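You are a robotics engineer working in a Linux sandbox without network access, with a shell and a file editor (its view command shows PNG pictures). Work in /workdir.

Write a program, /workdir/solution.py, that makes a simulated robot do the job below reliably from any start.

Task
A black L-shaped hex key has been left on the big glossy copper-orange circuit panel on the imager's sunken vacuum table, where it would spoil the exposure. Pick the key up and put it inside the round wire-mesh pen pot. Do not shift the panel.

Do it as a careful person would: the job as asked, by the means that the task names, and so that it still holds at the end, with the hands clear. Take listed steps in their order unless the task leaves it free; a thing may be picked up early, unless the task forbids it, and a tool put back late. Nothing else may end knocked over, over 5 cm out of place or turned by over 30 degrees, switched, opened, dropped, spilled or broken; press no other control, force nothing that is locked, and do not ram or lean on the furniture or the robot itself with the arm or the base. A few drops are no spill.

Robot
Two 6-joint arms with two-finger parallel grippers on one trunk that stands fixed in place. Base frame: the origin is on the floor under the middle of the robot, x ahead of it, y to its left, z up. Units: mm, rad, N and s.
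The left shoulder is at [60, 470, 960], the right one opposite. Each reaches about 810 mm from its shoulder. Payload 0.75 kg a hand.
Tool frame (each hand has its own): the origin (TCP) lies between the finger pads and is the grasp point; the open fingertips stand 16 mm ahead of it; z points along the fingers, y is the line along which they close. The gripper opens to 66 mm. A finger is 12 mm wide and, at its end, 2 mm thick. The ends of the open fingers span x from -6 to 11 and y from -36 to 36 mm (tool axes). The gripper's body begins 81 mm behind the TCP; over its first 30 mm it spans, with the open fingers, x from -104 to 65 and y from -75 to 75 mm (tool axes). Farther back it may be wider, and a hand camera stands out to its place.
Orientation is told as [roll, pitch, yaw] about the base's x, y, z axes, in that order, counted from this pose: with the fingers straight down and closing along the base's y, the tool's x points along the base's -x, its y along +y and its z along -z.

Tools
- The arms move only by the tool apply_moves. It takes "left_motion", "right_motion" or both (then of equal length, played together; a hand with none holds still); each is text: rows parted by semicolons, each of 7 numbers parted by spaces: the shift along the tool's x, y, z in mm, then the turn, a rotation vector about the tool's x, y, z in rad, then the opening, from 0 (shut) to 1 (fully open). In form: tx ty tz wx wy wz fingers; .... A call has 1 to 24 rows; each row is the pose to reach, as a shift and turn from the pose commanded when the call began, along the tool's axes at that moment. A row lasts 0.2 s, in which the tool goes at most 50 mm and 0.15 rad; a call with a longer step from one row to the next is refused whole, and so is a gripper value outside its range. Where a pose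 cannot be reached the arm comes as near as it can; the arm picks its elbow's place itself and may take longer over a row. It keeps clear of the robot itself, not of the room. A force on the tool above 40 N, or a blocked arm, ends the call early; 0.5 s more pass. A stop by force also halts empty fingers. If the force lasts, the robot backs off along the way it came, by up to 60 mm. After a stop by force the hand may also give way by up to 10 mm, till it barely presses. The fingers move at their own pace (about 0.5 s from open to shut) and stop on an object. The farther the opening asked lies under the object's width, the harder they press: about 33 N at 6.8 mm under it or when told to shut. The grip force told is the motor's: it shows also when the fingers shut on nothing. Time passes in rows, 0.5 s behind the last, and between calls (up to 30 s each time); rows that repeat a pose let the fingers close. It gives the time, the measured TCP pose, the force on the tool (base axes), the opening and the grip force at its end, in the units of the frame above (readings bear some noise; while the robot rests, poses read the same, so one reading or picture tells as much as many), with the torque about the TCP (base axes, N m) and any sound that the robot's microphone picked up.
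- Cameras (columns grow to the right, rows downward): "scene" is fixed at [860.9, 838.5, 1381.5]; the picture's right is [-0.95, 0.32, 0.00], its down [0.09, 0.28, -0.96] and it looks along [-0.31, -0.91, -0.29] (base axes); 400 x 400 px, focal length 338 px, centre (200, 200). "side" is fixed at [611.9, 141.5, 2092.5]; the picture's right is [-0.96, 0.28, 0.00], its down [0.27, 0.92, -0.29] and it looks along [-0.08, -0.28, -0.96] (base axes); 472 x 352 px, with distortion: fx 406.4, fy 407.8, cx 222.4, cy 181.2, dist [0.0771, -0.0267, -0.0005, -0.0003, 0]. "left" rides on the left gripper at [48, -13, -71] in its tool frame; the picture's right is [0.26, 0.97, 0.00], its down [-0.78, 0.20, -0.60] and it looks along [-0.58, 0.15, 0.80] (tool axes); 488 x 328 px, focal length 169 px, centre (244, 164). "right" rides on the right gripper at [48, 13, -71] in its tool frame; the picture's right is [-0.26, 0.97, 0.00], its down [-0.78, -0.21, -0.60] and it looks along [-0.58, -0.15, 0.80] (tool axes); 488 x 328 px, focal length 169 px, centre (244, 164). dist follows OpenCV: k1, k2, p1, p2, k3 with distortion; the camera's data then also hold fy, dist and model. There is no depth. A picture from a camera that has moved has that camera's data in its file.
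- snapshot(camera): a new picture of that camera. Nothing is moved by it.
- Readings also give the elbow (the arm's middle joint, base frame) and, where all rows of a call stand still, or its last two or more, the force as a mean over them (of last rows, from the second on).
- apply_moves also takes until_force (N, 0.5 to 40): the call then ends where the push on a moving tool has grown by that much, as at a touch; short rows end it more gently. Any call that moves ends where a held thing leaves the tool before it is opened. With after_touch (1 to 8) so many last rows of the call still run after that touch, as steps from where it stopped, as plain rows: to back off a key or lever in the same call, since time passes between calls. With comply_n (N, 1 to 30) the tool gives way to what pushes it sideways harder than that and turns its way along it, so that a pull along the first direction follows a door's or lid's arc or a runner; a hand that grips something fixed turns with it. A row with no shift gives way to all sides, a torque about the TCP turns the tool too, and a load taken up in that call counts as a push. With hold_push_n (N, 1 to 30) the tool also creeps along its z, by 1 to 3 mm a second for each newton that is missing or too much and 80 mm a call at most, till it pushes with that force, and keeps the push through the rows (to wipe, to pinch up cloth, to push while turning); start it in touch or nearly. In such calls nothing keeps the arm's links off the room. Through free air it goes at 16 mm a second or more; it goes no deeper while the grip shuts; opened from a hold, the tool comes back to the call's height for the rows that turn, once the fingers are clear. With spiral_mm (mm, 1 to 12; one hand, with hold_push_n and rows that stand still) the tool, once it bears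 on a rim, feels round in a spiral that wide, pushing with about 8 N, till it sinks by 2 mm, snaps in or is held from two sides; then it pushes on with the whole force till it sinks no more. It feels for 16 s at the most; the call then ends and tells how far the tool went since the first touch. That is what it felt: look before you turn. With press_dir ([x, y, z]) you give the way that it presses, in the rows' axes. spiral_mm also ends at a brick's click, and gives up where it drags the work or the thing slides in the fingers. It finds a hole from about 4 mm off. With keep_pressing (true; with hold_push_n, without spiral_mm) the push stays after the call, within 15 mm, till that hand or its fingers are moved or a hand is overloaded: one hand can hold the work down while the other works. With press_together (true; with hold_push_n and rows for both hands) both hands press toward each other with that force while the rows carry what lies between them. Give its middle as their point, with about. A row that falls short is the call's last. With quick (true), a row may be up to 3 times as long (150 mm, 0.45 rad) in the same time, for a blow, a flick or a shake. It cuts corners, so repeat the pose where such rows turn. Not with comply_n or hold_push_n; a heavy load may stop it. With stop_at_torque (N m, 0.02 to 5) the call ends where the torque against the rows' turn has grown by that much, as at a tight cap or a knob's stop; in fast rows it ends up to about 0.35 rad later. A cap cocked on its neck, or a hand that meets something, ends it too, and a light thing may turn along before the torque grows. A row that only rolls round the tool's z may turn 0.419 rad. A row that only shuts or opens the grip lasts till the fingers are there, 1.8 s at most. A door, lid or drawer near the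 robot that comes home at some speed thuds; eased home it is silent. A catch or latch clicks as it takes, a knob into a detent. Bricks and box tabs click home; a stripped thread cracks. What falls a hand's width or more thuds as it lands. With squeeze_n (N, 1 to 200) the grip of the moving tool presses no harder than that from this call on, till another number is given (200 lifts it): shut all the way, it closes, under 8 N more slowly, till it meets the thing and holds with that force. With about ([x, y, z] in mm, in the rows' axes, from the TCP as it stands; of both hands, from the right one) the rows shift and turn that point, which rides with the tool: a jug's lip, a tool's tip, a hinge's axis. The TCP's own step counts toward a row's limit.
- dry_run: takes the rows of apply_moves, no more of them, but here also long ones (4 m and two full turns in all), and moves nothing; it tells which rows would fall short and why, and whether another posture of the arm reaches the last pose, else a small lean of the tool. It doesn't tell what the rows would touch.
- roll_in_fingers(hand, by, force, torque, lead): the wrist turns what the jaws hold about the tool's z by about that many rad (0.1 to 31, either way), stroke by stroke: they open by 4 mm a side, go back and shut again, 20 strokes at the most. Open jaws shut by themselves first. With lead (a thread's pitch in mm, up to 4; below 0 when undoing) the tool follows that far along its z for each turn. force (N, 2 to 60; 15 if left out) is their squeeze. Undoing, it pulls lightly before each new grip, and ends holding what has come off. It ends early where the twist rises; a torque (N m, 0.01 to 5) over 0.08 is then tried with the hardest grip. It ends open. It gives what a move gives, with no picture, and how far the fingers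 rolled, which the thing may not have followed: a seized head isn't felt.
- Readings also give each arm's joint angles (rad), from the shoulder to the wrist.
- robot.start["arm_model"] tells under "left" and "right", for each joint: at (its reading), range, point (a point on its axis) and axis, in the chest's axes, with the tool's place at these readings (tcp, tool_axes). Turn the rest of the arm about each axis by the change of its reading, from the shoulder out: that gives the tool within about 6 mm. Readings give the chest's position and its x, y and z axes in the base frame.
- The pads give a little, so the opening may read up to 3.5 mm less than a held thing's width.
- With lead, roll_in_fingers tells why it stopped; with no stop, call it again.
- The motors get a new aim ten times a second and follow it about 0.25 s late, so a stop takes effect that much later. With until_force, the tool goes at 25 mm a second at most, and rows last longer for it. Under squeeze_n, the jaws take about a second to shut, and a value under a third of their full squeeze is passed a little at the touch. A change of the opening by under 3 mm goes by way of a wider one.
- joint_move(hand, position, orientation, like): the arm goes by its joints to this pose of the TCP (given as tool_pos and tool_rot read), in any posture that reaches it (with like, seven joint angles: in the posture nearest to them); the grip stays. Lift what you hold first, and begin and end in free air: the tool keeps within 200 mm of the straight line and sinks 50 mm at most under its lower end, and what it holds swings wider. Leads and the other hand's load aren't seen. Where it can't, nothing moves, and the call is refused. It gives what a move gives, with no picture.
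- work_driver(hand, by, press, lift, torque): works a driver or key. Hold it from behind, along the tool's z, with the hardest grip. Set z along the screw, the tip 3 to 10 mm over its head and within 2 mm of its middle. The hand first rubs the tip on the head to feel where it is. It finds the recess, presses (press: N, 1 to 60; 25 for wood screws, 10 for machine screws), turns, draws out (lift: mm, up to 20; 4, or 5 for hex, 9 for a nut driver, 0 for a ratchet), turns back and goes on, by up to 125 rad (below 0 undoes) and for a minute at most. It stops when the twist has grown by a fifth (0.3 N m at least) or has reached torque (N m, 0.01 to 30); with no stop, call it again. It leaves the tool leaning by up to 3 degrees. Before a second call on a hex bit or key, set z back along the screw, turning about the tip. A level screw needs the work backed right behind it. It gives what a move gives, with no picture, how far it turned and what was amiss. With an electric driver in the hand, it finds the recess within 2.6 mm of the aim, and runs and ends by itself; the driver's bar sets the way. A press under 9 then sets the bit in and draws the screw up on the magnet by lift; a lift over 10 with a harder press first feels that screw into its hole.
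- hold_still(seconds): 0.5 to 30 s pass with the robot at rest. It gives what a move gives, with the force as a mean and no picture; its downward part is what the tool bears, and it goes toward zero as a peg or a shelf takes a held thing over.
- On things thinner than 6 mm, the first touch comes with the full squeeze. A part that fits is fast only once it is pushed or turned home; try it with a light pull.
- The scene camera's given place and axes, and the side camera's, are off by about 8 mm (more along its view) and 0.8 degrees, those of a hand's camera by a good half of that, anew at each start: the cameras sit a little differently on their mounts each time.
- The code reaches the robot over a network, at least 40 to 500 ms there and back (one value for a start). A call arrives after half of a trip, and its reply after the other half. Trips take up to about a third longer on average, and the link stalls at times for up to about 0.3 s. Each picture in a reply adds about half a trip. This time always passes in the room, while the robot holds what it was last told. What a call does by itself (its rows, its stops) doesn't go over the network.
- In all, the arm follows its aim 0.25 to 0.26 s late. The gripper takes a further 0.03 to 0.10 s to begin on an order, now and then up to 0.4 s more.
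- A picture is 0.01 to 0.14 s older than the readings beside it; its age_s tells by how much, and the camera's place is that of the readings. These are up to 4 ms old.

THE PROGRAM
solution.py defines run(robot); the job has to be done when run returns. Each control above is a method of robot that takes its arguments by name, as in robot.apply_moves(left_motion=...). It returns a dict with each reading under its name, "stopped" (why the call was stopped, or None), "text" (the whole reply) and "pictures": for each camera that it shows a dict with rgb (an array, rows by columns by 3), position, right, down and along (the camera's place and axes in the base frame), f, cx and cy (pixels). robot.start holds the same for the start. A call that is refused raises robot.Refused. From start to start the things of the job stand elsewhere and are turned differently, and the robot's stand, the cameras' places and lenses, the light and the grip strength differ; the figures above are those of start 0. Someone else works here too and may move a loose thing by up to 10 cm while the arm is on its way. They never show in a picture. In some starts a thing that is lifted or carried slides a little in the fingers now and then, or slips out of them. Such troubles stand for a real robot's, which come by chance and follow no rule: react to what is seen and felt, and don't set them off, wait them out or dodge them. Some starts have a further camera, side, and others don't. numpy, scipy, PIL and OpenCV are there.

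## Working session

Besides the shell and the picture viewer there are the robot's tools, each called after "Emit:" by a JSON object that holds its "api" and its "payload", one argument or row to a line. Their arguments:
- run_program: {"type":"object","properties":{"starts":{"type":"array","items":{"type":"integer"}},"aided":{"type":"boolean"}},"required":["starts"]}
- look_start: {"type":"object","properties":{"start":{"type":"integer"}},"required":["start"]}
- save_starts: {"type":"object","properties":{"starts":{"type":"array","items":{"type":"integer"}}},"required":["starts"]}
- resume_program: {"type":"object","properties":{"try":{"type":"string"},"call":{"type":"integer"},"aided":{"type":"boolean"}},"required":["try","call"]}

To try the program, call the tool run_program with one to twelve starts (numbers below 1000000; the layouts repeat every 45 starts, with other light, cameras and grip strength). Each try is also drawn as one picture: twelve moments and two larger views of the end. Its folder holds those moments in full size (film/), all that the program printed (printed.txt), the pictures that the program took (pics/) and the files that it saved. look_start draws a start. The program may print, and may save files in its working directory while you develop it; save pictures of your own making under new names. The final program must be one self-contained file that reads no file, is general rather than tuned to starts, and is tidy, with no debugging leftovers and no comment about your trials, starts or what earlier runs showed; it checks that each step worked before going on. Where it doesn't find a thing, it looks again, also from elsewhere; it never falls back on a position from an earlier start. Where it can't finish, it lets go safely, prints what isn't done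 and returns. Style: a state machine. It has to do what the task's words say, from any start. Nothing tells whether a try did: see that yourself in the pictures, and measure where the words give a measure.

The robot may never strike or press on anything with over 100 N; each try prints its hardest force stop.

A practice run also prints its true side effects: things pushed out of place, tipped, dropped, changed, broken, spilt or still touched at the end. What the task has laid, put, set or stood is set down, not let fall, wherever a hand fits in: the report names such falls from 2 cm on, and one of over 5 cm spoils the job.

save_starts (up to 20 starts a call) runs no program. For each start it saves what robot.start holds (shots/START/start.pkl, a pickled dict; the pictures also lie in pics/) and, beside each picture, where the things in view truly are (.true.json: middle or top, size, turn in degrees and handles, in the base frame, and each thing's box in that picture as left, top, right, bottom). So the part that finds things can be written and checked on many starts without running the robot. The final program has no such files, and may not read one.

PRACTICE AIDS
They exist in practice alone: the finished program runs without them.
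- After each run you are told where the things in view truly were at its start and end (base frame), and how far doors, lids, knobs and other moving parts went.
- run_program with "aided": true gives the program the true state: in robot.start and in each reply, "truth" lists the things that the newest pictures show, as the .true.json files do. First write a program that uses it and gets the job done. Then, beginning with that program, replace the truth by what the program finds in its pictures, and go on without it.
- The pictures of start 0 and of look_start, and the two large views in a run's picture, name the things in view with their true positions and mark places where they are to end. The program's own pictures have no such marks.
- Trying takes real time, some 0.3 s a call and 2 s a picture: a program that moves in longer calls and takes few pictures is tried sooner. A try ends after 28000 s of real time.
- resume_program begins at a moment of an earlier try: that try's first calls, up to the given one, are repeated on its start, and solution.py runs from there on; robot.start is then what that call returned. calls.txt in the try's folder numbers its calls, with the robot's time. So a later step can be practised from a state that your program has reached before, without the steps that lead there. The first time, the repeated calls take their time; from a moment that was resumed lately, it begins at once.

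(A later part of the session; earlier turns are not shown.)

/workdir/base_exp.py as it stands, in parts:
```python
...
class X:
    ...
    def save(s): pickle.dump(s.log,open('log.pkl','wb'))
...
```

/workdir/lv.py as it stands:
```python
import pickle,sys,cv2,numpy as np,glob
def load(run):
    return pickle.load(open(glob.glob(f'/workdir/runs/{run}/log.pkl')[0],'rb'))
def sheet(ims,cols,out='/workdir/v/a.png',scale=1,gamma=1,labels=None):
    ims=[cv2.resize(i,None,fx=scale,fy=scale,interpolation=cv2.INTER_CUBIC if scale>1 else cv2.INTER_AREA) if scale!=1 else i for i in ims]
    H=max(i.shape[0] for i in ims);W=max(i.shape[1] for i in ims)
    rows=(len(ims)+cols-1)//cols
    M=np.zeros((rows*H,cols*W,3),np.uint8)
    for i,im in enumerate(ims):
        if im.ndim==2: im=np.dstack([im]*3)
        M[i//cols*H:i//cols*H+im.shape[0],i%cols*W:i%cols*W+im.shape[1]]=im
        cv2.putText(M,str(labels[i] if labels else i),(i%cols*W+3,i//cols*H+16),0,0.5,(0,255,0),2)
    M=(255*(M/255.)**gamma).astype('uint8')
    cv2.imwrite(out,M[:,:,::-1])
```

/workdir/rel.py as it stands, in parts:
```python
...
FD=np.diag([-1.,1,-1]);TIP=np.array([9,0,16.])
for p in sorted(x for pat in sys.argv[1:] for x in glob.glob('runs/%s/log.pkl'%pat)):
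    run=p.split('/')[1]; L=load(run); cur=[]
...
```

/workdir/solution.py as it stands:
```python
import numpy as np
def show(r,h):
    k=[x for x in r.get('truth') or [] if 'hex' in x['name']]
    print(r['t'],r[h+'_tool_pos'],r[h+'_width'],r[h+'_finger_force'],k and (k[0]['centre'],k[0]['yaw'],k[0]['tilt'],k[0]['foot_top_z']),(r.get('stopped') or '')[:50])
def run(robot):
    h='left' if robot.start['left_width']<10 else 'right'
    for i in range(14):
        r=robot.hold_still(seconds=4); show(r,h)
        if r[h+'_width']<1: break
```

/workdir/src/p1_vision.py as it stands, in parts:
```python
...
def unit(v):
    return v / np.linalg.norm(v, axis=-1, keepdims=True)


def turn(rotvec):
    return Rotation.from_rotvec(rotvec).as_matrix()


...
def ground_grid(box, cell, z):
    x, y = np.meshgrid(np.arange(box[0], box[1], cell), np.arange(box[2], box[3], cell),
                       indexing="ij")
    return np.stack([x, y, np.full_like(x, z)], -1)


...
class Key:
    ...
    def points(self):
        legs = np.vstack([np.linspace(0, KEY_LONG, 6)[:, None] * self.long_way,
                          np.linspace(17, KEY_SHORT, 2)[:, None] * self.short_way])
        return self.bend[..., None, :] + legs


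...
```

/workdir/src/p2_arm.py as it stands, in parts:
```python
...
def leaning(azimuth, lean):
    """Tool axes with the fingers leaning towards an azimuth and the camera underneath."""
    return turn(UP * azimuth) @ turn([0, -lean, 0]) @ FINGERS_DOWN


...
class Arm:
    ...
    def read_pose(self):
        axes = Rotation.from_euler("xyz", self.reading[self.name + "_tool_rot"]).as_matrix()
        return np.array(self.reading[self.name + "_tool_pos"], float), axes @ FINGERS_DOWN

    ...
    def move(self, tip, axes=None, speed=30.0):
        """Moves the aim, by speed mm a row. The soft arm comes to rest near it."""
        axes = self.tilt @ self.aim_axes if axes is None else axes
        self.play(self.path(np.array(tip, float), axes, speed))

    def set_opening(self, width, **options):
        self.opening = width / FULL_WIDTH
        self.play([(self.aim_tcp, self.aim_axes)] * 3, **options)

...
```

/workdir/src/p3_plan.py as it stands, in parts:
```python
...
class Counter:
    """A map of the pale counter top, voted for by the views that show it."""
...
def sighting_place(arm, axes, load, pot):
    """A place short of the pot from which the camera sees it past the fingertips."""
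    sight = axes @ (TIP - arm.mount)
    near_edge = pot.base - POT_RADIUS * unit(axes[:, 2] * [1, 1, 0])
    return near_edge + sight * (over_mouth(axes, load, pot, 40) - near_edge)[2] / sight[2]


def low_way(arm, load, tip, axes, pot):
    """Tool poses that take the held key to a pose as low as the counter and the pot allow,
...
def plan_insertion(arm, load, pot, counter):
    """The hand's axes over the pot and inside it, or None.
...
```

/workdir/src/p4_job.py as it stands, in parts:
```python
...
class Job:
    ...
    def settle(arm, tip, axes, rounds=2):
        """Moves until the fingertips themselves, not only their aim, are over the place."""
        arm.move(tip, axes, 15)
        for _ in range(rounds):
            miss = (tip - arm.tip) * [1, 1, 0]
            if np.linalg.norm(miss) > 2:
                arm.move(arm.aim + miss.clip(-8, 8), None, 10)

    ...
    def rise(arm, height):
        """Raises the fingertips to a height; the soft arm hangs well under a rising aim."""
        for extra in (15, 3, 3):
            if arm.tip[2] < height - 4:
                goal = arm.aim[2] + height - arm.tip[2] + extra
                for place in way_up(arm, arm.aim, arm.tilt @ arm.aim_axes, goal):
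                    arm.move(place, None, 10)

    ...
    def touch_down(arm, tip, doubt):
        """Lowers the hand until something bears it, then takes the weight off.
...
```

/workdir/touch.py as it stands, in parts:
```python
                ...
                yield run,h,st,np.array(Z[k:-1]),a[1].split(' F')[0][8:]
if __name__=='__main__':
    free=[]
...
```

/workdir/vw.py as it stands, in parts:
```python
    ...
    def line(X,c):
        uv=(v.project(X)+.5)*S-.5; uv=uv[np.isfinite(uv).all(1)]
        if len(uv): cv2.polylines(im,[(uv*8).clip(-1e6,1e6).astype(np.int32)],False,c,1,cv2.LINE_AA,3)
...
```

Emit:
{"api": "resume_program", "payload": {
  "try": "013_start23",
  "call": 84,
  "aided": true
}}

```text
start 23: the program ran to its end; ended at 193 s after 14 calls; force stops 0; side effects: hex key is still touched; picture: runs/017_start23/film.png
truly, at the start (base frame, mm): large hex key middle [685.0, -130.0, 877.0], turned -90.0 degrees; pen pot middle [506.0, 82.0, 950.0], turned 144.0 degrees; circuit panel middle [829.0, -260.0, 873.0], turned -90.0 degrees; cordless mouse middle [448.0, -770.0, 920.0], turned -96.0 degrees; hard mouse mat middle [455.0, -797.0, 901.0], turned -89.0 degrees; vacuum switch middle [350.0, -720.0, 801.0], turned to 0.0 degrees (shut 0.0, open 90.0); imager start button middle [353.0, -820.0, 800.0], slid to -0.0 (shut 0.0, open 4.0)
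truly, at the end (base frame, mm): large hex key middle [619.0, -176.0, 957.0], turned -89.0 degrees; pen pot middle [506.0, 82.0, 950.0], turned 144.0 degrees; circuit panel middle [829.0, -260.0, 873.0], turned -90.0 degrees; vacuum table middle [763.0, -275.0, 851.0], slid to 0.0 (shut 0.0, open 760.0)
truly, parts that move: vacuum switch turns from 0 (shut) to 90 (open) degrees: 0 at the start, 0 to 0 on the way, 0 at the end; imager start button slides from 0 (shut) to 4 (open) mm: -0 at the start, -0 to -0 on the way, -0 at the end; vacuum table slides from 0 (shut) to 760 (open) mm: 0 at the start, 0 to 0 on the way, 0 at the end
133.6 [628.0, -220.7, 962.8] 4.8 30.8 ([620.0, -177.0, 946.0], -89.0, 3, [942.0, 951.0]) 
138.1 [627.7, -220.5, 964.2] 4.8 30.9 ([620.0, -177.0, 948.0], -89.0, 3, [943.0, 953.0]) 
142.7 [627.5, -220.4, 965.7] 4.8 30.8 ([619.0, -177.0, 949.0], -89.0, 3, [944.0, 954.0]) 
147.2 [627.4, -220.6, 966.7] 4.8 31.6 ([619.0, -177.0, 950.0], -89.0, 3, [945.0, 955.0]) 
151.8 [627.4, -220.5, 967.7] 4.8 31.2 ([619.0, -177.0, 951.0], -89.0, 2, [946.0, 956.0]) 
156.3 [627.2, -220.5, 969.1] 4.8 30.5 ([619.0, -176.0, 952.0], -89.0, 2, [947.0, 957.0]) 
160.9 [627.2, -220.5, 969.9] 4.8 30.4 ([619.0, -176.0, 953.0], -89.0, 2, [948.0, 958.0]) 
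165.4 [627.1, -220.4, 970.7] 4.8 31.1 ([619.0, -176.0, 954.0], -89.0, 2, [949.0, 959.0]) 
170.0 [627.4, -220.3, 971.4] 4.8 31.4 ([619.0, -176.0, 955.0], -89.0, 2, [950.0, 960.0]) 
174.6 [626.9, -220.3, 972.1] 4.8 30.7 ([619.0, -176.0, 955.0], -89.0, 2, [951.0, 960.0]) 
179.1 [627.0, -220.2, 972.6] 4.8 31.4 ([619.0, -176.0, 956.0], -89.0, 2, [951.0, 961.0]) 
183.7 [626.8, -220.3, 973.2] 4.8 31.0 ([619.0, -176.0, 957.0], -89.0, 2, [952.0, 961.0]) 
188.2 [626.7, -220.3, 973.7] 4.8 31.0 ([619.0, -176.0, 957.0], -89.0, 2, [952.0, 962.0]) 
192.8 [627.0, -220.2, 974.1] 4.8 30.9 ([619.0, -176.0, 957.0], -89.0, 2, [953.0, 962.0])
```

```bash
cd /workdir && cat > src/e5.py <<'E'


import pickle
class _R:
    def __init__(s, robot, start): s._r = robot; s.start = start; s.Refused = robot.Refused
    def __getattr__(s, n): return getattr(s._r, n)
def kt(arm):
    k = [x for x in arm.reading.get('truth') or [] if 'hex' in x['name']]
    return k and k[0]
def run(robot):
    np.set_printoptions(precision=1, suppress=True, linewidth=200)
    start, tilt, mount = pickle.loads(bytes.fromhex(BLOB))
    start['pictures'] = {h: dict(p, rgb=np.zeros((328, 488, 3), np.uint8)) for h, p in start['pictures'].items()}
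    arm = Arm(_R(robot, start), 'left'); arm.tilt = tilt; arm.mount = mount
    arm.reading = robot.hold_still(seconds=0.5)
    arm.aim_tcp, arm.aim_axes = arm.read_pose(); arm.opening = 34 / 66
    arm.aim_tcp = arm.aim_tcp + AIM_OFF
    k0 = kt(arm); c0 = np.array(k0['centre']); tip0 = arm.tip; axes0 = arm.axes
    print('lean', np.degrees(np.arccos(-axes0[2, 2])), 'roll', np.degrees(np.arcsin(axes0[2, 1])))
    way0 = unit(axes0[:, 2] * [1, 1, 0])
    for lean, ahead, roll, skew, squeeze in VARIANTS:
        k = kt(arm); c = np.array(k['centre']); dy = np.radians((k['yaw'] - k0['yaw'] + 180) % 360 - 180)
        way = turn(UP * dy) @ way0
        tip = c + turn(UP * dy) @ (tip0 - c0) + way * ahead; tip[2] = tip0[2]
        axes = turn(way * np.radians(roll)) @ leaning(np.arctan2(way[1], way[0]) + np.radians(skew), np.radians(lean))
        Job.rise(arm, tip0[2] + 20); arm.set_opening(30, squeeze_n=200)
        Job.settle(arm, tip + UP * 22, axes)
        Job.touch_down(arm, tip, 14)
        rest = arm.tip
        arm.set_opening(0, squeeze_n=squeeze); arm.set_opening(0)
        w = arm.width; t0 = arm.reading['t']; k1 = kt(arm)
        back = (c0 - c) * [1, 1, 0] + way * 8
        try:
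            Job.rise(arm, tip0[2] + 18); arm.move(arm.aim + back, None, 8)
        except Slipped: pass
        log = []
        while arm.width > 1.5 and arm.reading['t'] < t0 + 22:
            k2 = kt(arm); log.append((round(k2['centre'][2] - arm.tip[2], 1), k2['tilt'], arm.width))
            arm.reading = robot.hold_still(seconds=1.5)
        print((lean, ahead, roll, skew, squeeze), 'rest', rest - tip, 'w', w, 'tilt', k1['tilt'], 'HELD' if arm.width > 1.5 else 'DROP %.0f' % (arm.reading['t'] - t0), log[:1], log[-1:], kt(arm)['centre'], kt(arm)['yaw'])
        if arm.width > 1.5:
            Job.touch_down(arm, np.r_[(c0 + tip - c)[:2], tip0[2]], 14); arm.set_opening(20)
        else: arm.set_opening(20)
        if kt(arm)['centre'][2] < 895 or kt(arm)['tilt'] > 20: break
E
cat > mkexp.py <<'E'
import sys,pickle; from lv import *
run,call,variants=sys.argv[1],int(sys.argv[2]),sys.argv[3]
L=load(run); i=0
for n,a,r in L:
    if n=='note' and a[0]=='view' and a[1]=='left': tilt,mount=a[7],a[6]
    if n in('apply_moves','snapshot'):
        i+=1
        if i>call: break
s=dict(L[0][2]); s.pop('truth',None); s['pictures']={h:{k:v for k,v in p.items() if k!='rgb'} for h,p in s['pictures'].items() if h in('left','right')}
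src=''.join(open('src/%s.py'%n).read() for n in('p1_vision','p2_arm','p3_plan','p4_job','e5'))
open('solution.py','w').write(src+'\nBLOB=%r\nAIM_OFF=np.zeros(3)\nVARIANTS=%s\n'%(pickle.dumps((s,tilt,mount)).hex(),variants))
E
python3 mkexp.py 013_start23 125 "[(45,0,0,0,200),(35,0,0,0,200),(45,15,0,0,200),(45,0,0,0,200),(25,0,0,0,200),(45,0,4,0,200),(45,0,-4,0,200),(45,0,0,0,15),(52,0,0,0,200),(45,0,0,0,200)]"
```

```text
(no output)
```

Emit:
{"api": "resume_program", "payload": {
  "try": "013_start23",
  "call": 125,
  "aided": true
}}

```text
start 23: the program ran to its end; ended at 567 s after 337 calls; force stops 0; side effects: none; picture: runs/018_start23/film.png
truly, at the start (base frame, mm): large hex key middle [685.0, -130.0, 877.0], turned -90.0 degrees; pen pot middle [506.0, 82.0, 950.0], turned 144.0 degrees; circuit panel middle [829.0, -260.0, 873.0], turned -90.0 degrees; cordless mouse middle [448.0, -770.0, 920.0], turned -96.0 degrees; hard mouse mat middle [455.0, -797.0, 901.0], turned -89.0 degrees; vacuum switch middle [350.0, -720.0, 801.0], turned to 0.0 degrees (shut 0.0, open 90.0); imager start button middle [353.0, -820.0, 800.0], slid to -0.0 (shut 0.0, open 4.0)
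truly, at the end (base frame, mm): large hex key middle [416.0, 44.0, 903.0], turned -35.0 degrees; pen pot middle [506.0, 82.0, 950.0], turned 144.0 degrees; circuit panel middle [829.0, -260.0, 873.0], turned -90.0 degrees; cordless mouse middle [448.0, -770.0, 920.0], turned -96.0 degrees
truly, parts that move: vacuum switch turns from 0 (shut) to 90 (open) degrees: 0 at the start, 0 to 0 on the way, 0 at the end; imager start button slides from 0 (shut) to 4 (open) mm: -0 at the start, -0 to -0 on the way, -0 at the end
lean 45.58739906349944 roll -0.10646646003513206
(45, 0, 0, 0, 200) rest [ 0.9 -0.3 -0. ] w 4.8 tilt 0 HELD [(np.float64(-2.3), 1, 4.8)] [(np.float64(-2.0), 0, 4.8)] [419.0, 32.0, 937.0] -39.0
(35, 0, 0, 0, 200) rest [0.7 0.  0. ] w 4.8 tilt 0 HELD [(np.float64(-1.5), 0, 4.8)] [(np.float64(-1.5), 0, 4.8)] [417.0, 28.0, 940.0] -38.0
(45, 15, 0, 0, 200) rest [ 2.1 -0.9  0.4] w 4.8 tilt 0 DROP 3 [] [] [408.0, 38.0, 903.0] -37.0
(45, 0, 0, 0, 200) rest [-2.2 -0.2  6.9] w 0.0 tilt 0 DROP 2 [] [] [407.0, 39.0, 903.0] -37.0
(25, 0, 0, 0, 200) rest [-0.1  0.7 -1. ] w 4.8 tilt 0 HELD [(np.float64(0.1), 1, 4.8)] [(np.float64(-0.3), 1, 4.8)] [415.0, 22.0, 939.0] -38.0
(45, 0, 4, 0, 200) rest [ 1.6 -0.4  1.8] w 4.8 tilt 4 HELD [(np.float64(-2.5), 4, 4.8)] [(np.float64(-2.4), 4, 4.8)] [421.0, 34.0, 926.0] -37.0
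(45, 0, -4, 0, 200) rest [-0.2  2.1  7.9] w 0.0 tilt 0 DROP 2 [] [] [416.0, 38.0, 903.0] -37.0
(45, 0, 0, 0, 15) rest [-1.3  0.1 -0.1] w 5.0 tilt 1 HELD [(np.float64(-2.5), 1, 5.0)] [(np.float64(-2.1), 1, 5.0)] [419.0, 33.0, 935.0] -36.0
(52, 0, 0, 0, 200) rest [-1.3  0.3 -1.8] w 4.8 tilt 2 HELD [(np.float64(-0.3), 1, 4.8)] [(np.float64(-1.0), 1, 4.8)] [421.0, 35.0, 934.0] -35.0
(45, 0, 0, 0, 200) rest [-1.   0.3  0.2] w 4.8 tilt 0 DROP 2 [] [] [416.0, 44.0, 903.0] -35.0
```

```bash
cd /workdir && sed -i 's/t0 + 22/t0 + 10/; s/Job.settle(arm, tip + UP \* 22, axes)/arm.move(tip + UP * 55, axes, 15); Job.settle(arm, tip + UP * 28, axes)/; s/round(k2\[.centre.\]\[2\] - arm.tip\[2\], 1)/float(round(k2["centre"][2] - arm.tip[2], 1))/' src/e5.py && python3 mkexp.py 013_start24 97 "[(45,0,0,0,200)]*14" && grep -n "^9[5-9] " runs/013_start24/calls.txt
```

```text
95:95 131.6 s apply_moves
96:96 132.3 s apply_moves
97:97 132.4 s snapshot
98:98 133.9 s apply_moves
99:99 135.9 s apply_moves
```

Emit:
{"api": "resume_program", "payload": {
  "try": "013_start24",
  "call": 97,
  "aided": true
}}

```text
start 24: the program ran to its end; ended at 623 s after 430 calls; force stops 0; side effects: none; picture: runs/019_start24/film.png
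truly, at the start (base frame, mm): large hex key middle [619.0, -130.0, 877.0], turned -90.0 degrees; pen pot middle [380.0, 71.0, 949.0], turned -169.0 degrees; circuit panel middle [763.0, -260.0, 873.0], turned -90.0 degrees
truly, at the end (base frame, mm): large hex key middle [358.0, -187.0, 903.0], turned -60.0 degrees; pen pot middle [380.0, 71.0, 949.0], turned -169.0 degrees; circuit panel middle [763.0, -260.0, 873.0], turned -90.0 degrees; cordless mouse middle [398.0, -770.0, 920.0], turned -96.0 degrees; vacuum table middle [713.0, -274.0, 851.0], slid to 0.0 (shut 0.0, open 760.0); hard mouse mat middle [406.0, -797.0, 901.0], turned -89.0 degrees; vacuum switch middle [300.0, -720.0, 801.0], turned to 0.0 degrees (shut 0.0, open 90.0)
truly, parts that move: vacuum switch turns from 0 (shut) to 90 (open) degrees: 0 at the start, 0 to 0 on the way, 0 at the end; vacuum table slides from 0 (shut) to 760 (open) mm: 0 at the start, 0 to 0 on the way, 0 at the end
lean 44.72618844390589 roll 0.6775059126756088
(45, 0, 0, 0, 200) rest [ 1.3 -2.7  4.5] w 4.8 tilt 0 HELD [(1.2, 1, 4.8)] [(1.3, 1, 4.8)] [356.0, -195.0, 943.0] -68.0
(45, 0, 0, 0, 200) rest [ 0.1 -1.  -0.1] w 4.8 tilt 0 HELD [(4.8, 0, 4.8)] [(4.6, 0, 4.8)] [355.0, -193.0, 944.0] -67.0
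(45, 0, 0, 0, 200) rest [ 0.7 -2.9 -0.2] w 4.8 tilt 0 HELD [(4.8, 0, 4.8)] [(5.1, 0, 4.8)] [354.0, -194.0, 946.0] -67.0
(45, 0, 0, 0, 200) rest [-0.8 -1.3  0.1] w 4.8 tilt 0 HELD [(4.8, 0, 4.8)] [(4.6, 0, 4.8)] [354.0, -194.0, 950.0] -67.0
(45, 0, 0, 0, 200) rest [ 0.3 -2.5  0.2] w 4.8 tilt 0 HELD [(3.7, 0, 4.8)] [(4.6, 0, 4.8)] [354.0, -193.0, 942.0] -66.0
(45, 0, 0, 0, 200) rest [-0.5 -2.9  0.3] w 4.8 tilt 0 HELD [(4.0, 0, 4.8)] [(3.8, 0, 4.8)] [354.0, -194.0, 948.0] -65.0
(45, 0, 0, 0, 200) rest [-0.4 -1.6  0.6] w 4.8 tilt 0 HELD [(4.2, 0, 4.8)] [(3.7, 0, 4.8)] [354.0, -195.0, 941.0] -64.0
(45, 0, 0, 0, 200) rest [-0.1 -1.4  0.7] w 4.8 tilt 0 HELD [(3.9, 0, 4.8)] [(4.0, 0, 4.8)] [355.0, -195.0, 942.0] -64.0
(45, 0, 0, 0, 200) rest [ 0.2 -1.8  0.8] w 4.8 tilt 0 HELD [(4.4, 0, 4.8)] [(4.5, 0, 4.8)] [354.0, -194.0, 941.0] -63.0
(45, 0, 0, 0, 200) rest [ 0.8 -0.9  0.7] w 4.8 tilt 0 HELD [(4.0, 1, 4.8)] [(3.9, 1, 4.8)] [356.0, -195.0, 943.0] -63.0
(45, 0, 0, 0, 200) rest [ 0.8 -1.3  1.1] w 4.8 tilt 0 HELD [(3.0, 1, 4.8)] [(4.0, 1, 4.8)] [354.0, -196.0, 930.0] -62.0
(45, 0, 0, 0, 200) rest [ 1.5 -1.6  1.1] w 4.8 tilt 0 HELD [(3.4, 1, 4.8)] [(3.5, 0, 4.8)] [356.0, -193.0, 941.0] -62.0
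(45, 0, 0, 0, 200) rest [ 1.  -2.2  1. ] w 4.8 tilt 0 HELD [(3.0, 0, 4.8)] [(3.4, 0, 4.8)] [356.0, -194.0, 938.0] -62.0
(45, 0, 0, 0, 200) rest [ 1.  -1.2  1.3] w 4.8 tilt 0 HELD [(3.9, 0, 4.8)] [(3.7, 0, 4.8)] [358.0, -193.0, 939.0] -61.0
```

```bash
cd /workdir && cat > cy.py <<'E'
import sys,glob,pickle; from lv import load
exec(''.join(open('src/%s.py'%n).read() for n in('p1_vision','p2_arm','p3_plan','p4_job')))
np.set_printoptions(precision=1,suppress=True,linewidth=200)
class R: pass
def cases(pats):
  for p in sorted(x for pat in pats for x in glob.glob('runs/%s/log.pkl'%pat)):
    run=p.split('/')[1]; L=load(run); r0=R(); r0.start=L[0][2]; arm=Arm(r0,'left'); pot=None; done=False; keys=[]
    for n,a,r in L:
        if n=='apply_moves': last=r
        if n!='note': continue
        if a[0]=='view' and a[1]=='left': arm.tilt,arm.mount=a[7],a[6]
        if a[0]=='pot' and (pot is None or a[2]>pot.score): pot=Pot(a[1],a[2])
        if a[0]=='key': key=Key(a[1],a[2],a[3])
        if a[0]=='say' and a[1].startswith('relay') and not keys: keys.append(key)
        if a[0]=='counter': c=Counter.__new__(Counter); c.ground=ground_grid(WORKSPACE,5.,COUNTER_Z); c.inland=a[1]
        if a[0]=='load' and not done:
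            done=True; arm.reading=last; arm.aim_tcp,arm.aim_axes=arm.read_pose(); arm.aim_tcp=arm.aim_tcp+UP*10
            out=(run,arm,a[1],pot,c,key,keys[0],Arm(r0,'right')); break
    if done: yield out
def draw(c,pot,paths,title):
    im=np.dstack([np.where(c.inland>0,200,60)]*3).astype(np.uint8); im=cv2.resize(im,None,fx=2.5,fy=2.5,interpolation=0)
    px=lambda p:(int((p[1]-WORKSPACE[2])/2),int((p[0]-WORKSPACE[0])/2))
    cv2.circle(im,px(pot.base),19,(0,120,0),2)
    for pts in paths:
        h=np.clip((pts[:,2].mean()-900)/160,0,1); col=(int(255*(1-h)),0,int(255*h))
        cv2.line(im,px(pts[0]),px(pts[5]),col,1); cv2.line(im,px(pts[0]),px(pts[7]),col,1)
    im=im[:280,130:600].copy(); cv2.putText(im,title,(5,270),0,0.5,(0,200,255)); return im
def sheet(ims,cols=4):
    while len(ims)%cols: ims.append(ims[0]*0)
    cv2.imwrite('v/a.png',np.vstack([np.hstack(ims[i:i+cols]) for i in range(0,len(ims),cols)]))
if __name__=='__main__':
    ims=[]
    for run,arm,load_,pot,c,key,k0,_ in cases(sys.argv[1:]):
        above,inside=plan_insertion(arm,load_,pot,c); S=sighting_place(arm,above,load_,pot)
        poses=low_way(arm,load_,S,above,pot)
        ims.append(draw(c,pot,[key.points()]+[t+m@TIP+load_@(arm.tilt@m).T for t,m in poses[::2]],run+' %d rows'%len(poses)))
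    sheet(ims[:20])
E
OMP_NUM_THREADS=1 python3 cy.py '012*' '013*'
```

```text
(no output)
```

View /workdir/v/a.png

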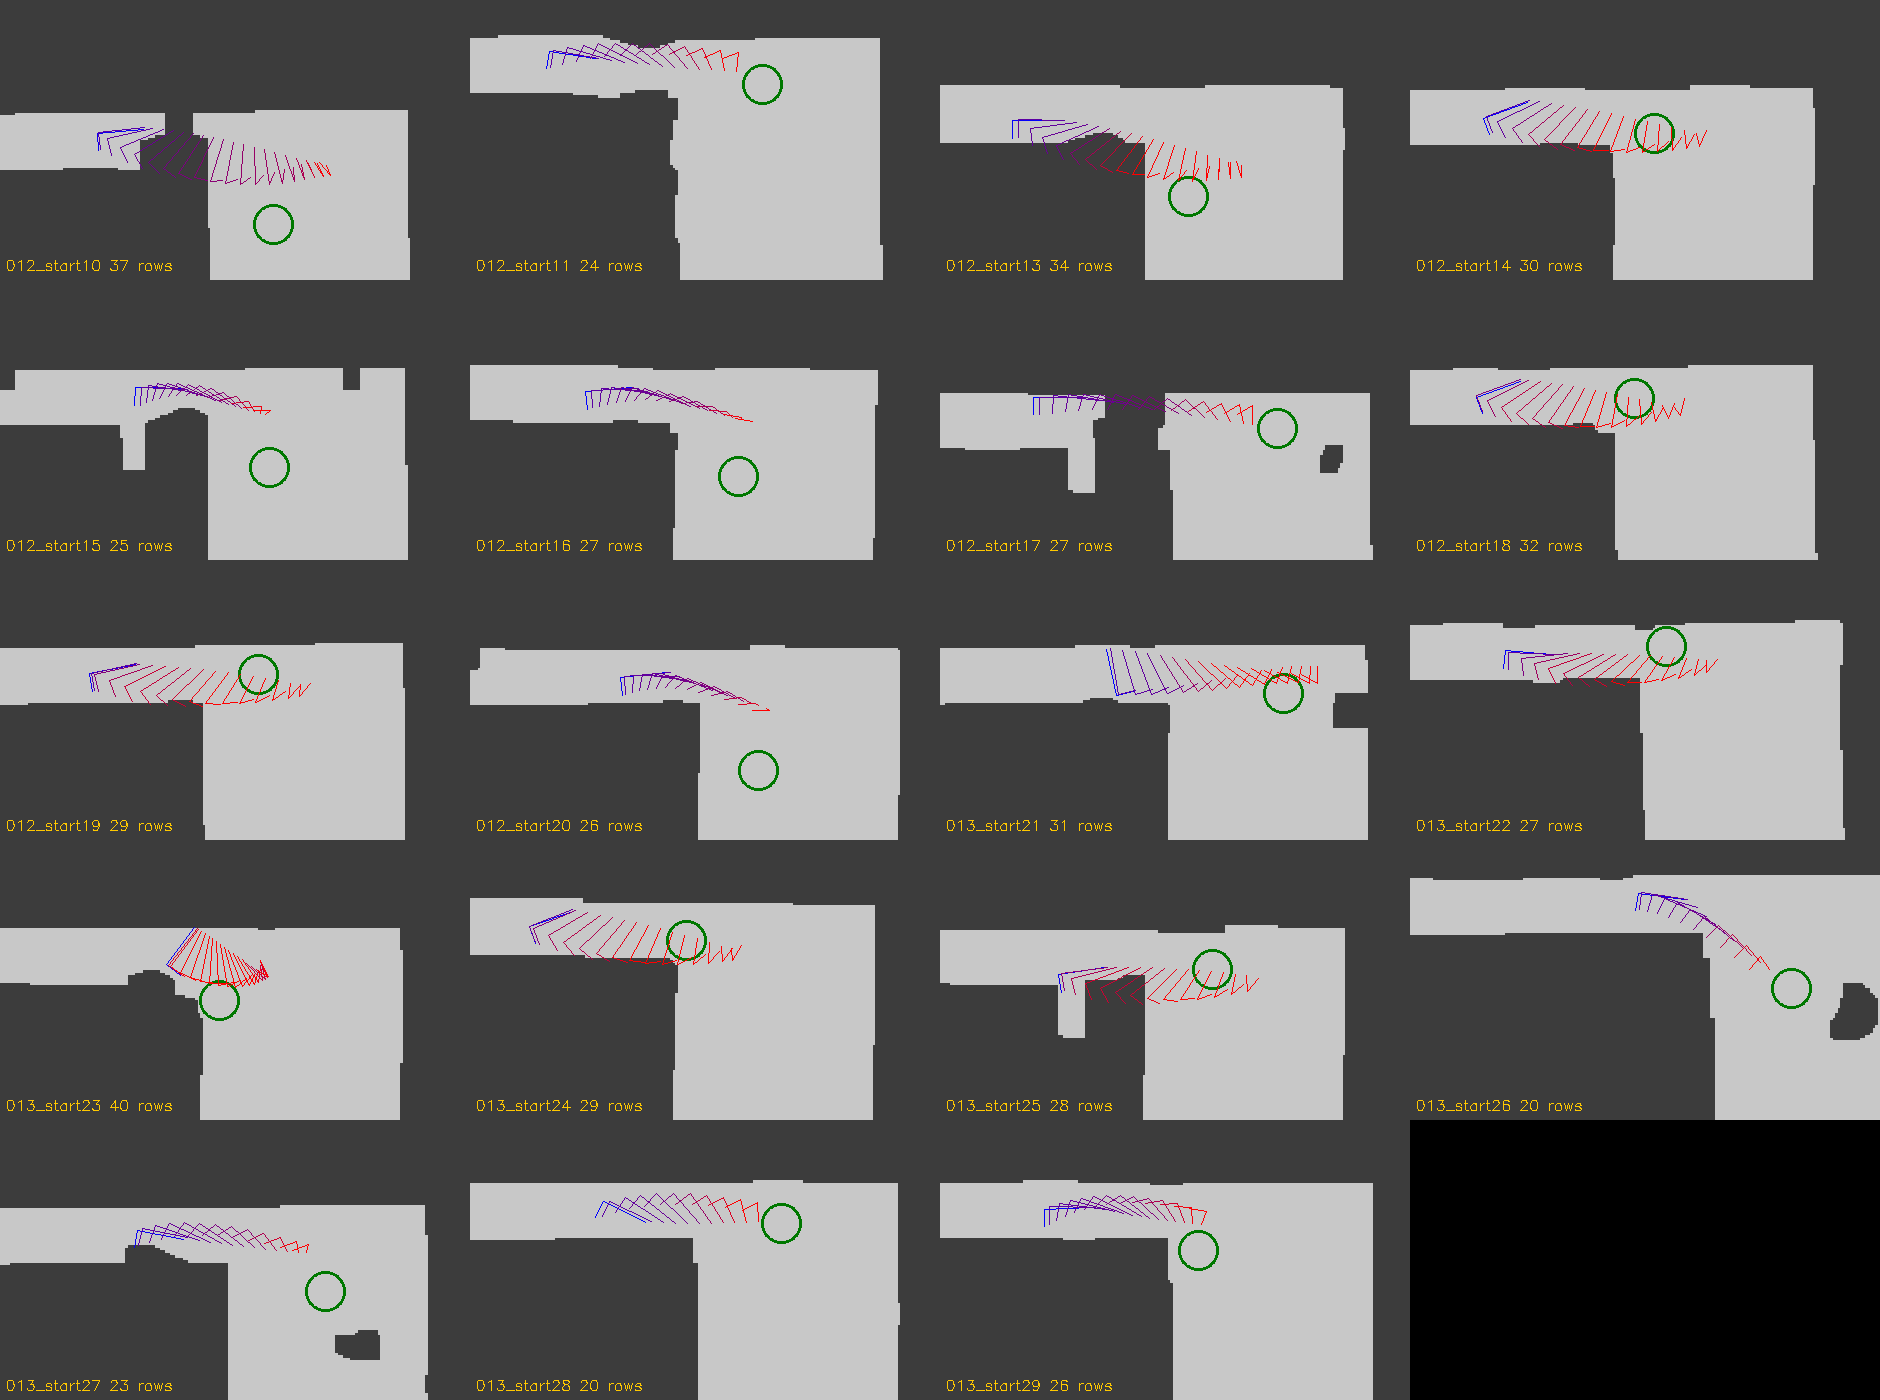

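```bash
cd /workdir && python3 - <<'E'
from lv import *
from PIL import Image
L=load('013_start23'); seen={}
for n,a,r in L:
    for x in r.get('truth') or []: seen.setdefault(x['name'],x)
for x in seen.values(): print(x)
ims=[]
for n,a,r in L:
    if n=='snapshot' and a['camera'] in('left','right') and 240<r['t']<300: ims.append(np.rot90(r['pictures'][a['camera']]['rgb'],2))
print(len(ims))
ims=ims[:6]
W=np.vstack([np.hstack(ims[i:i+2]) for i in (0,2,4)]).astype(float)
Image.fromarray((255*(W/255)**0.6).astype('uint8')).resize((1464,1476),Image.BICUBIC).save('v/a.png')
E
cat moved.py | head -20; python3 moved.py '009*' '010*' '012*' '013*' 2>&1 | cut -c1-200
```

```text
{'name': 'large hex key', 'centre': [685.0, -130.0, 877.0], 'size': [96.0, 38.0, 6.0], 'yaw': -90.0, 'tilt': 0, 'foot_top_z': [874.0, 880.0]}
{'name': 'pen pot', 'centre': [506.0, 82.0, 950.0], 'size': [80.0, 80.0, 98.0], 'yaw': 144.0, 'tilt': 2, 'foot_top_z': [900.0, 1000.0]}
{'name': 'circuit panel', 'centre': [829.0, -260.0, 873.0], 'size': [457.0, 533.0, 2.0], 'yaw': -90.0, 'tilt': 0, 'foot_top_z': [872.0, 874.0]}
{'name': 'cordless mouse', 'centre': [448.0, -770.0, 920.0], 'size': [60.0, 105.0, 35.0], 'yaw': -96.0, 'tilt': 0, 'foot_top_z': [903.0, 938.0]}
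{'name': 'hard mouse mat', 'centre': [455.0, -797.0, 901.0], 'size': [220.0, 178.0, 3.0], 'yaw': -89.0, 'tilt': 0, 'foot_top_z': [900.0, 903.0]}
{'name': 'vacuum switch', 'centre': [350.0, -720.0, 801.0], 'handles': [[343.0, -720.0, 800.0]], 'moves': 'turns', 'axis': [1.0, 0.0, 0.0], 'pivot': [362.0, -720.0, 800.0], 'now': 0.0, 'shut_open': [0.0, 90.0]}
{'name': 'imager start button', 'centre': [353.0, -820.0, 800.0], 'handles': [[348.0, -820.0, 800.0]], 'moves': 'slides', 'axis': [1.0, 0.0, 0.0], 'now': -0.0, 'shut_open': [0.0, 4.0]}
{'name': 'vacuum table', 'centre': [763.0, -275.0, 851.0], 'moves': 'slides', 'axis': [1.0, 0.0, 0.0], 'now': 0.0, 'shut_open': [0.0, 760.0]}
from lv import *
import glob
for p in sorted(x for pat in sys.argv[1:] for x in glob.glob('runs/%s/log.pkl'%pat)):
    run=p.split('/')[1]; L=load(run); last={}; st=''; t=0
    for n,a,r in L:
        t=r.get('t',t)
        if n=='note' and a[0]=='say' and a[1].startswith('STATE'): st=a[1][6:]
        for x in r.get('truth') or []:
            if x['name'] in('circuit panel','pen pot'):
                v=(x['centre'],x['yaw'])
                if x['name'] in last and last[x['name']]!=v: print(run,t,st,x['name'],last[x['name']],'->',v)
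                last[x['name']]=v
009_start12 94.8 pinch circuit panel ([741.0, -255.0, 874.0], -90.0) -> ([741.0, -254.0, 874.0], -90.0)
009_start24 179.9 stand_in_pot pen pot ([380.0, 71.0, 949.0], -169.0) -> ([380.0, 72.0, 949.0], -169.0)
009_start24 182.3 stand_in_pot pen pot ([380.0, 72.0, 949.0], -169.0) -> ([379.0, 74.0, 949.0], -169.0)
010_start2 253.1 stand_in_pot pen pot ([444.0, 126.0, 949.0], 155.0) -> ([444.0, 127.0, 949.0], 155.0)
010_start3 202.0 stand_in_pot pen pot ([494.0, 104.0, 949.0], 87.0) -> ([490.0, 106.0, 949.0], 88.0)
010_start5 162.2 stand_in_pot pen pot ([508.0, 82.0, 950.0], -97.0) -> ([507.0, 82.0, 950.0], -97.0)
010_start5 164.8 stand_in_pot pen pot ([507.0, 82.0, 950.0], -97.0) -> ([507.0, 83.0, 950.0], -97.0)
010_start7 102.1 pinch circuit panel ([791.0, -248.0, 874.0], -90.0) -> ([792.0, -246.0, 874.0], -90.0)
010_start7 215.6 stand_in_pot pen pot ([631.0, 131.0, 950.0], 138.0) -> ([630.0, 131.0, 950.0], 138.0)
010_start7 220.4 stand_in_pot pen pot ([630.0, 131.0, 950.0], 138.0) -> ([630.0, 132.0, 950.0], 138.0)
010_start7 223.1 stand_in_pot pen pot ([630.0, 132.0, 950.0], 138.0) -> ([630.0, 132.0, 950.0], 137.0)
010_start8 258.9 stand_in_pot pen pot ([548.0, 138.0, 949.0], -92.0) -> ([546.0, 139.0, 949.0], -90.0)
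012_start10 334.0 stand_in_pot pen pot ([629.0, 181.0, 949.0], -68.0) -> ([628.0, 181.0, 949.0], -69.0)
012_start13 190.5 stand_in_pot pen pot ([575.0, 139.0, 949.0], 61.0) -> ([574.0, 139.0, 949.0], 61.0)
012_start17 337.0 stand_in_pot pen pot ([478.0, 312.0, 949.0], -166.0) -> ([478.0, 311.0, 949.0], -166.0)
012_start17 339.1 stand_in_pot pen pot ([478.0, 311.0, 949.0], -166.0) -> ([477.0, 311.0, 949.0], -166.0)
012_start17 341.8 stand_in_pot pen pot ([477.0, 311.0, 949.0], -166.0) -> ([477.0, 308.0, 949.0], -166.0)
012_start17 344.6 stand_in_pot pen pot ([477.0, 308.0, 949.0], -166.0) -> ([478.0, 308.0, 949.0], -167.0)
012_start18 166.7 stand_in_pot pen pot ([415.0, 89.0, 949.0], -122.0) -> ([414.0, 91.0, 949.0], -123.0)
012_start18 169.0 stand_in_pot pen pot ([414.0, 91.0, 949.0], -123.0) -> ([412.0, 94.0, 949.0], -123.0)
012_start19 160.7 stand_in_pot pen pot ([412.0, 160.0, 949.0], -37.0) -> ([411.0, 162.0, 949.0], -36.0)
012_start19 163.0 stand_in_pot pen pot ([411.0, 162.0, 949.0], -36.0) -> ([411.0, 163.0, 949.0], -36.0)
012_start20 169.4 stand_in_pot pen pot ([602.0, 217.0, 949.0], -65.0) -> ([601.0, 217.0, 949.0], -64.0)
012_start20 171.7 stand_in_pot pen pot ([601.0, 217.0, 949.0], -64.0) -> ([600.0, 217.0, 949.0], -65.0)
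013_start21 173.4 stand_in_pot pen pot ([450.0, 327.0, 949.0], 55.0) -> ([448.0, 329.0, 950.0], 55.0)
013_start21 174.8 stand_in_pot pen pot ([448.0, 329.0, 950.0], 55.0) -> ([446.0, 330.0, 951.0], 54.0)
013_start21 177.5 stand_in_pot pen pot ([446.0, 330.0, 951.0], 54.0) -> ([447.0, 329.0, 949.0], 54.0)
013_start22 253.5 stand_in_pot pen pot ([348.0, 147.0, 949.0], 25.0) -> ([345.0, 152.0, 949.0], 25.0)
013_start24 165.4 stand_in_pot pen pot ([380.0, 71.0, 949.0], -169.0) -> ([380.0, 72.0, 949.0], -168.0)
013_start27 172.9 stand_in_pot pen pot ([526.0, 295.0, 949.0], -91.0) -> ([526.0, 295.0, 949.0], -90.0)
013_start28 206.2 stand_in_pot pen pot ([387.0, 264.0, 949.0], -89.0) -> ([387.0, 263.0, 949.0], -89.0)
013_start28 208.3 stand_in_pot pen pot ([387.0, 263.0, 949.0], -89.0) -> ([384.0, 264.0, 949.0], -90.0)
013_start28 209.5 stand_in_pot pen pot ([384.0, 264.0, 949.0], -90.0) -> ([384.0, 260.0, 949.0], -91.0)
013_start29 152.4 stand_in_pot pen pot ([441.0, 152.0, 949.0], -57.0) -> ([441.0, 152.0, 949.0], -56.0)
013_start29 155.0 stand_in_pot pen pot ([441.0, 152.0, 949.0], -56.0) -> ([441.0, 152.0, 949.0], -57.0)Traceback (most recent call last):
  File "<stdin>", line 9, in <module>
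KeyError: 't'
```

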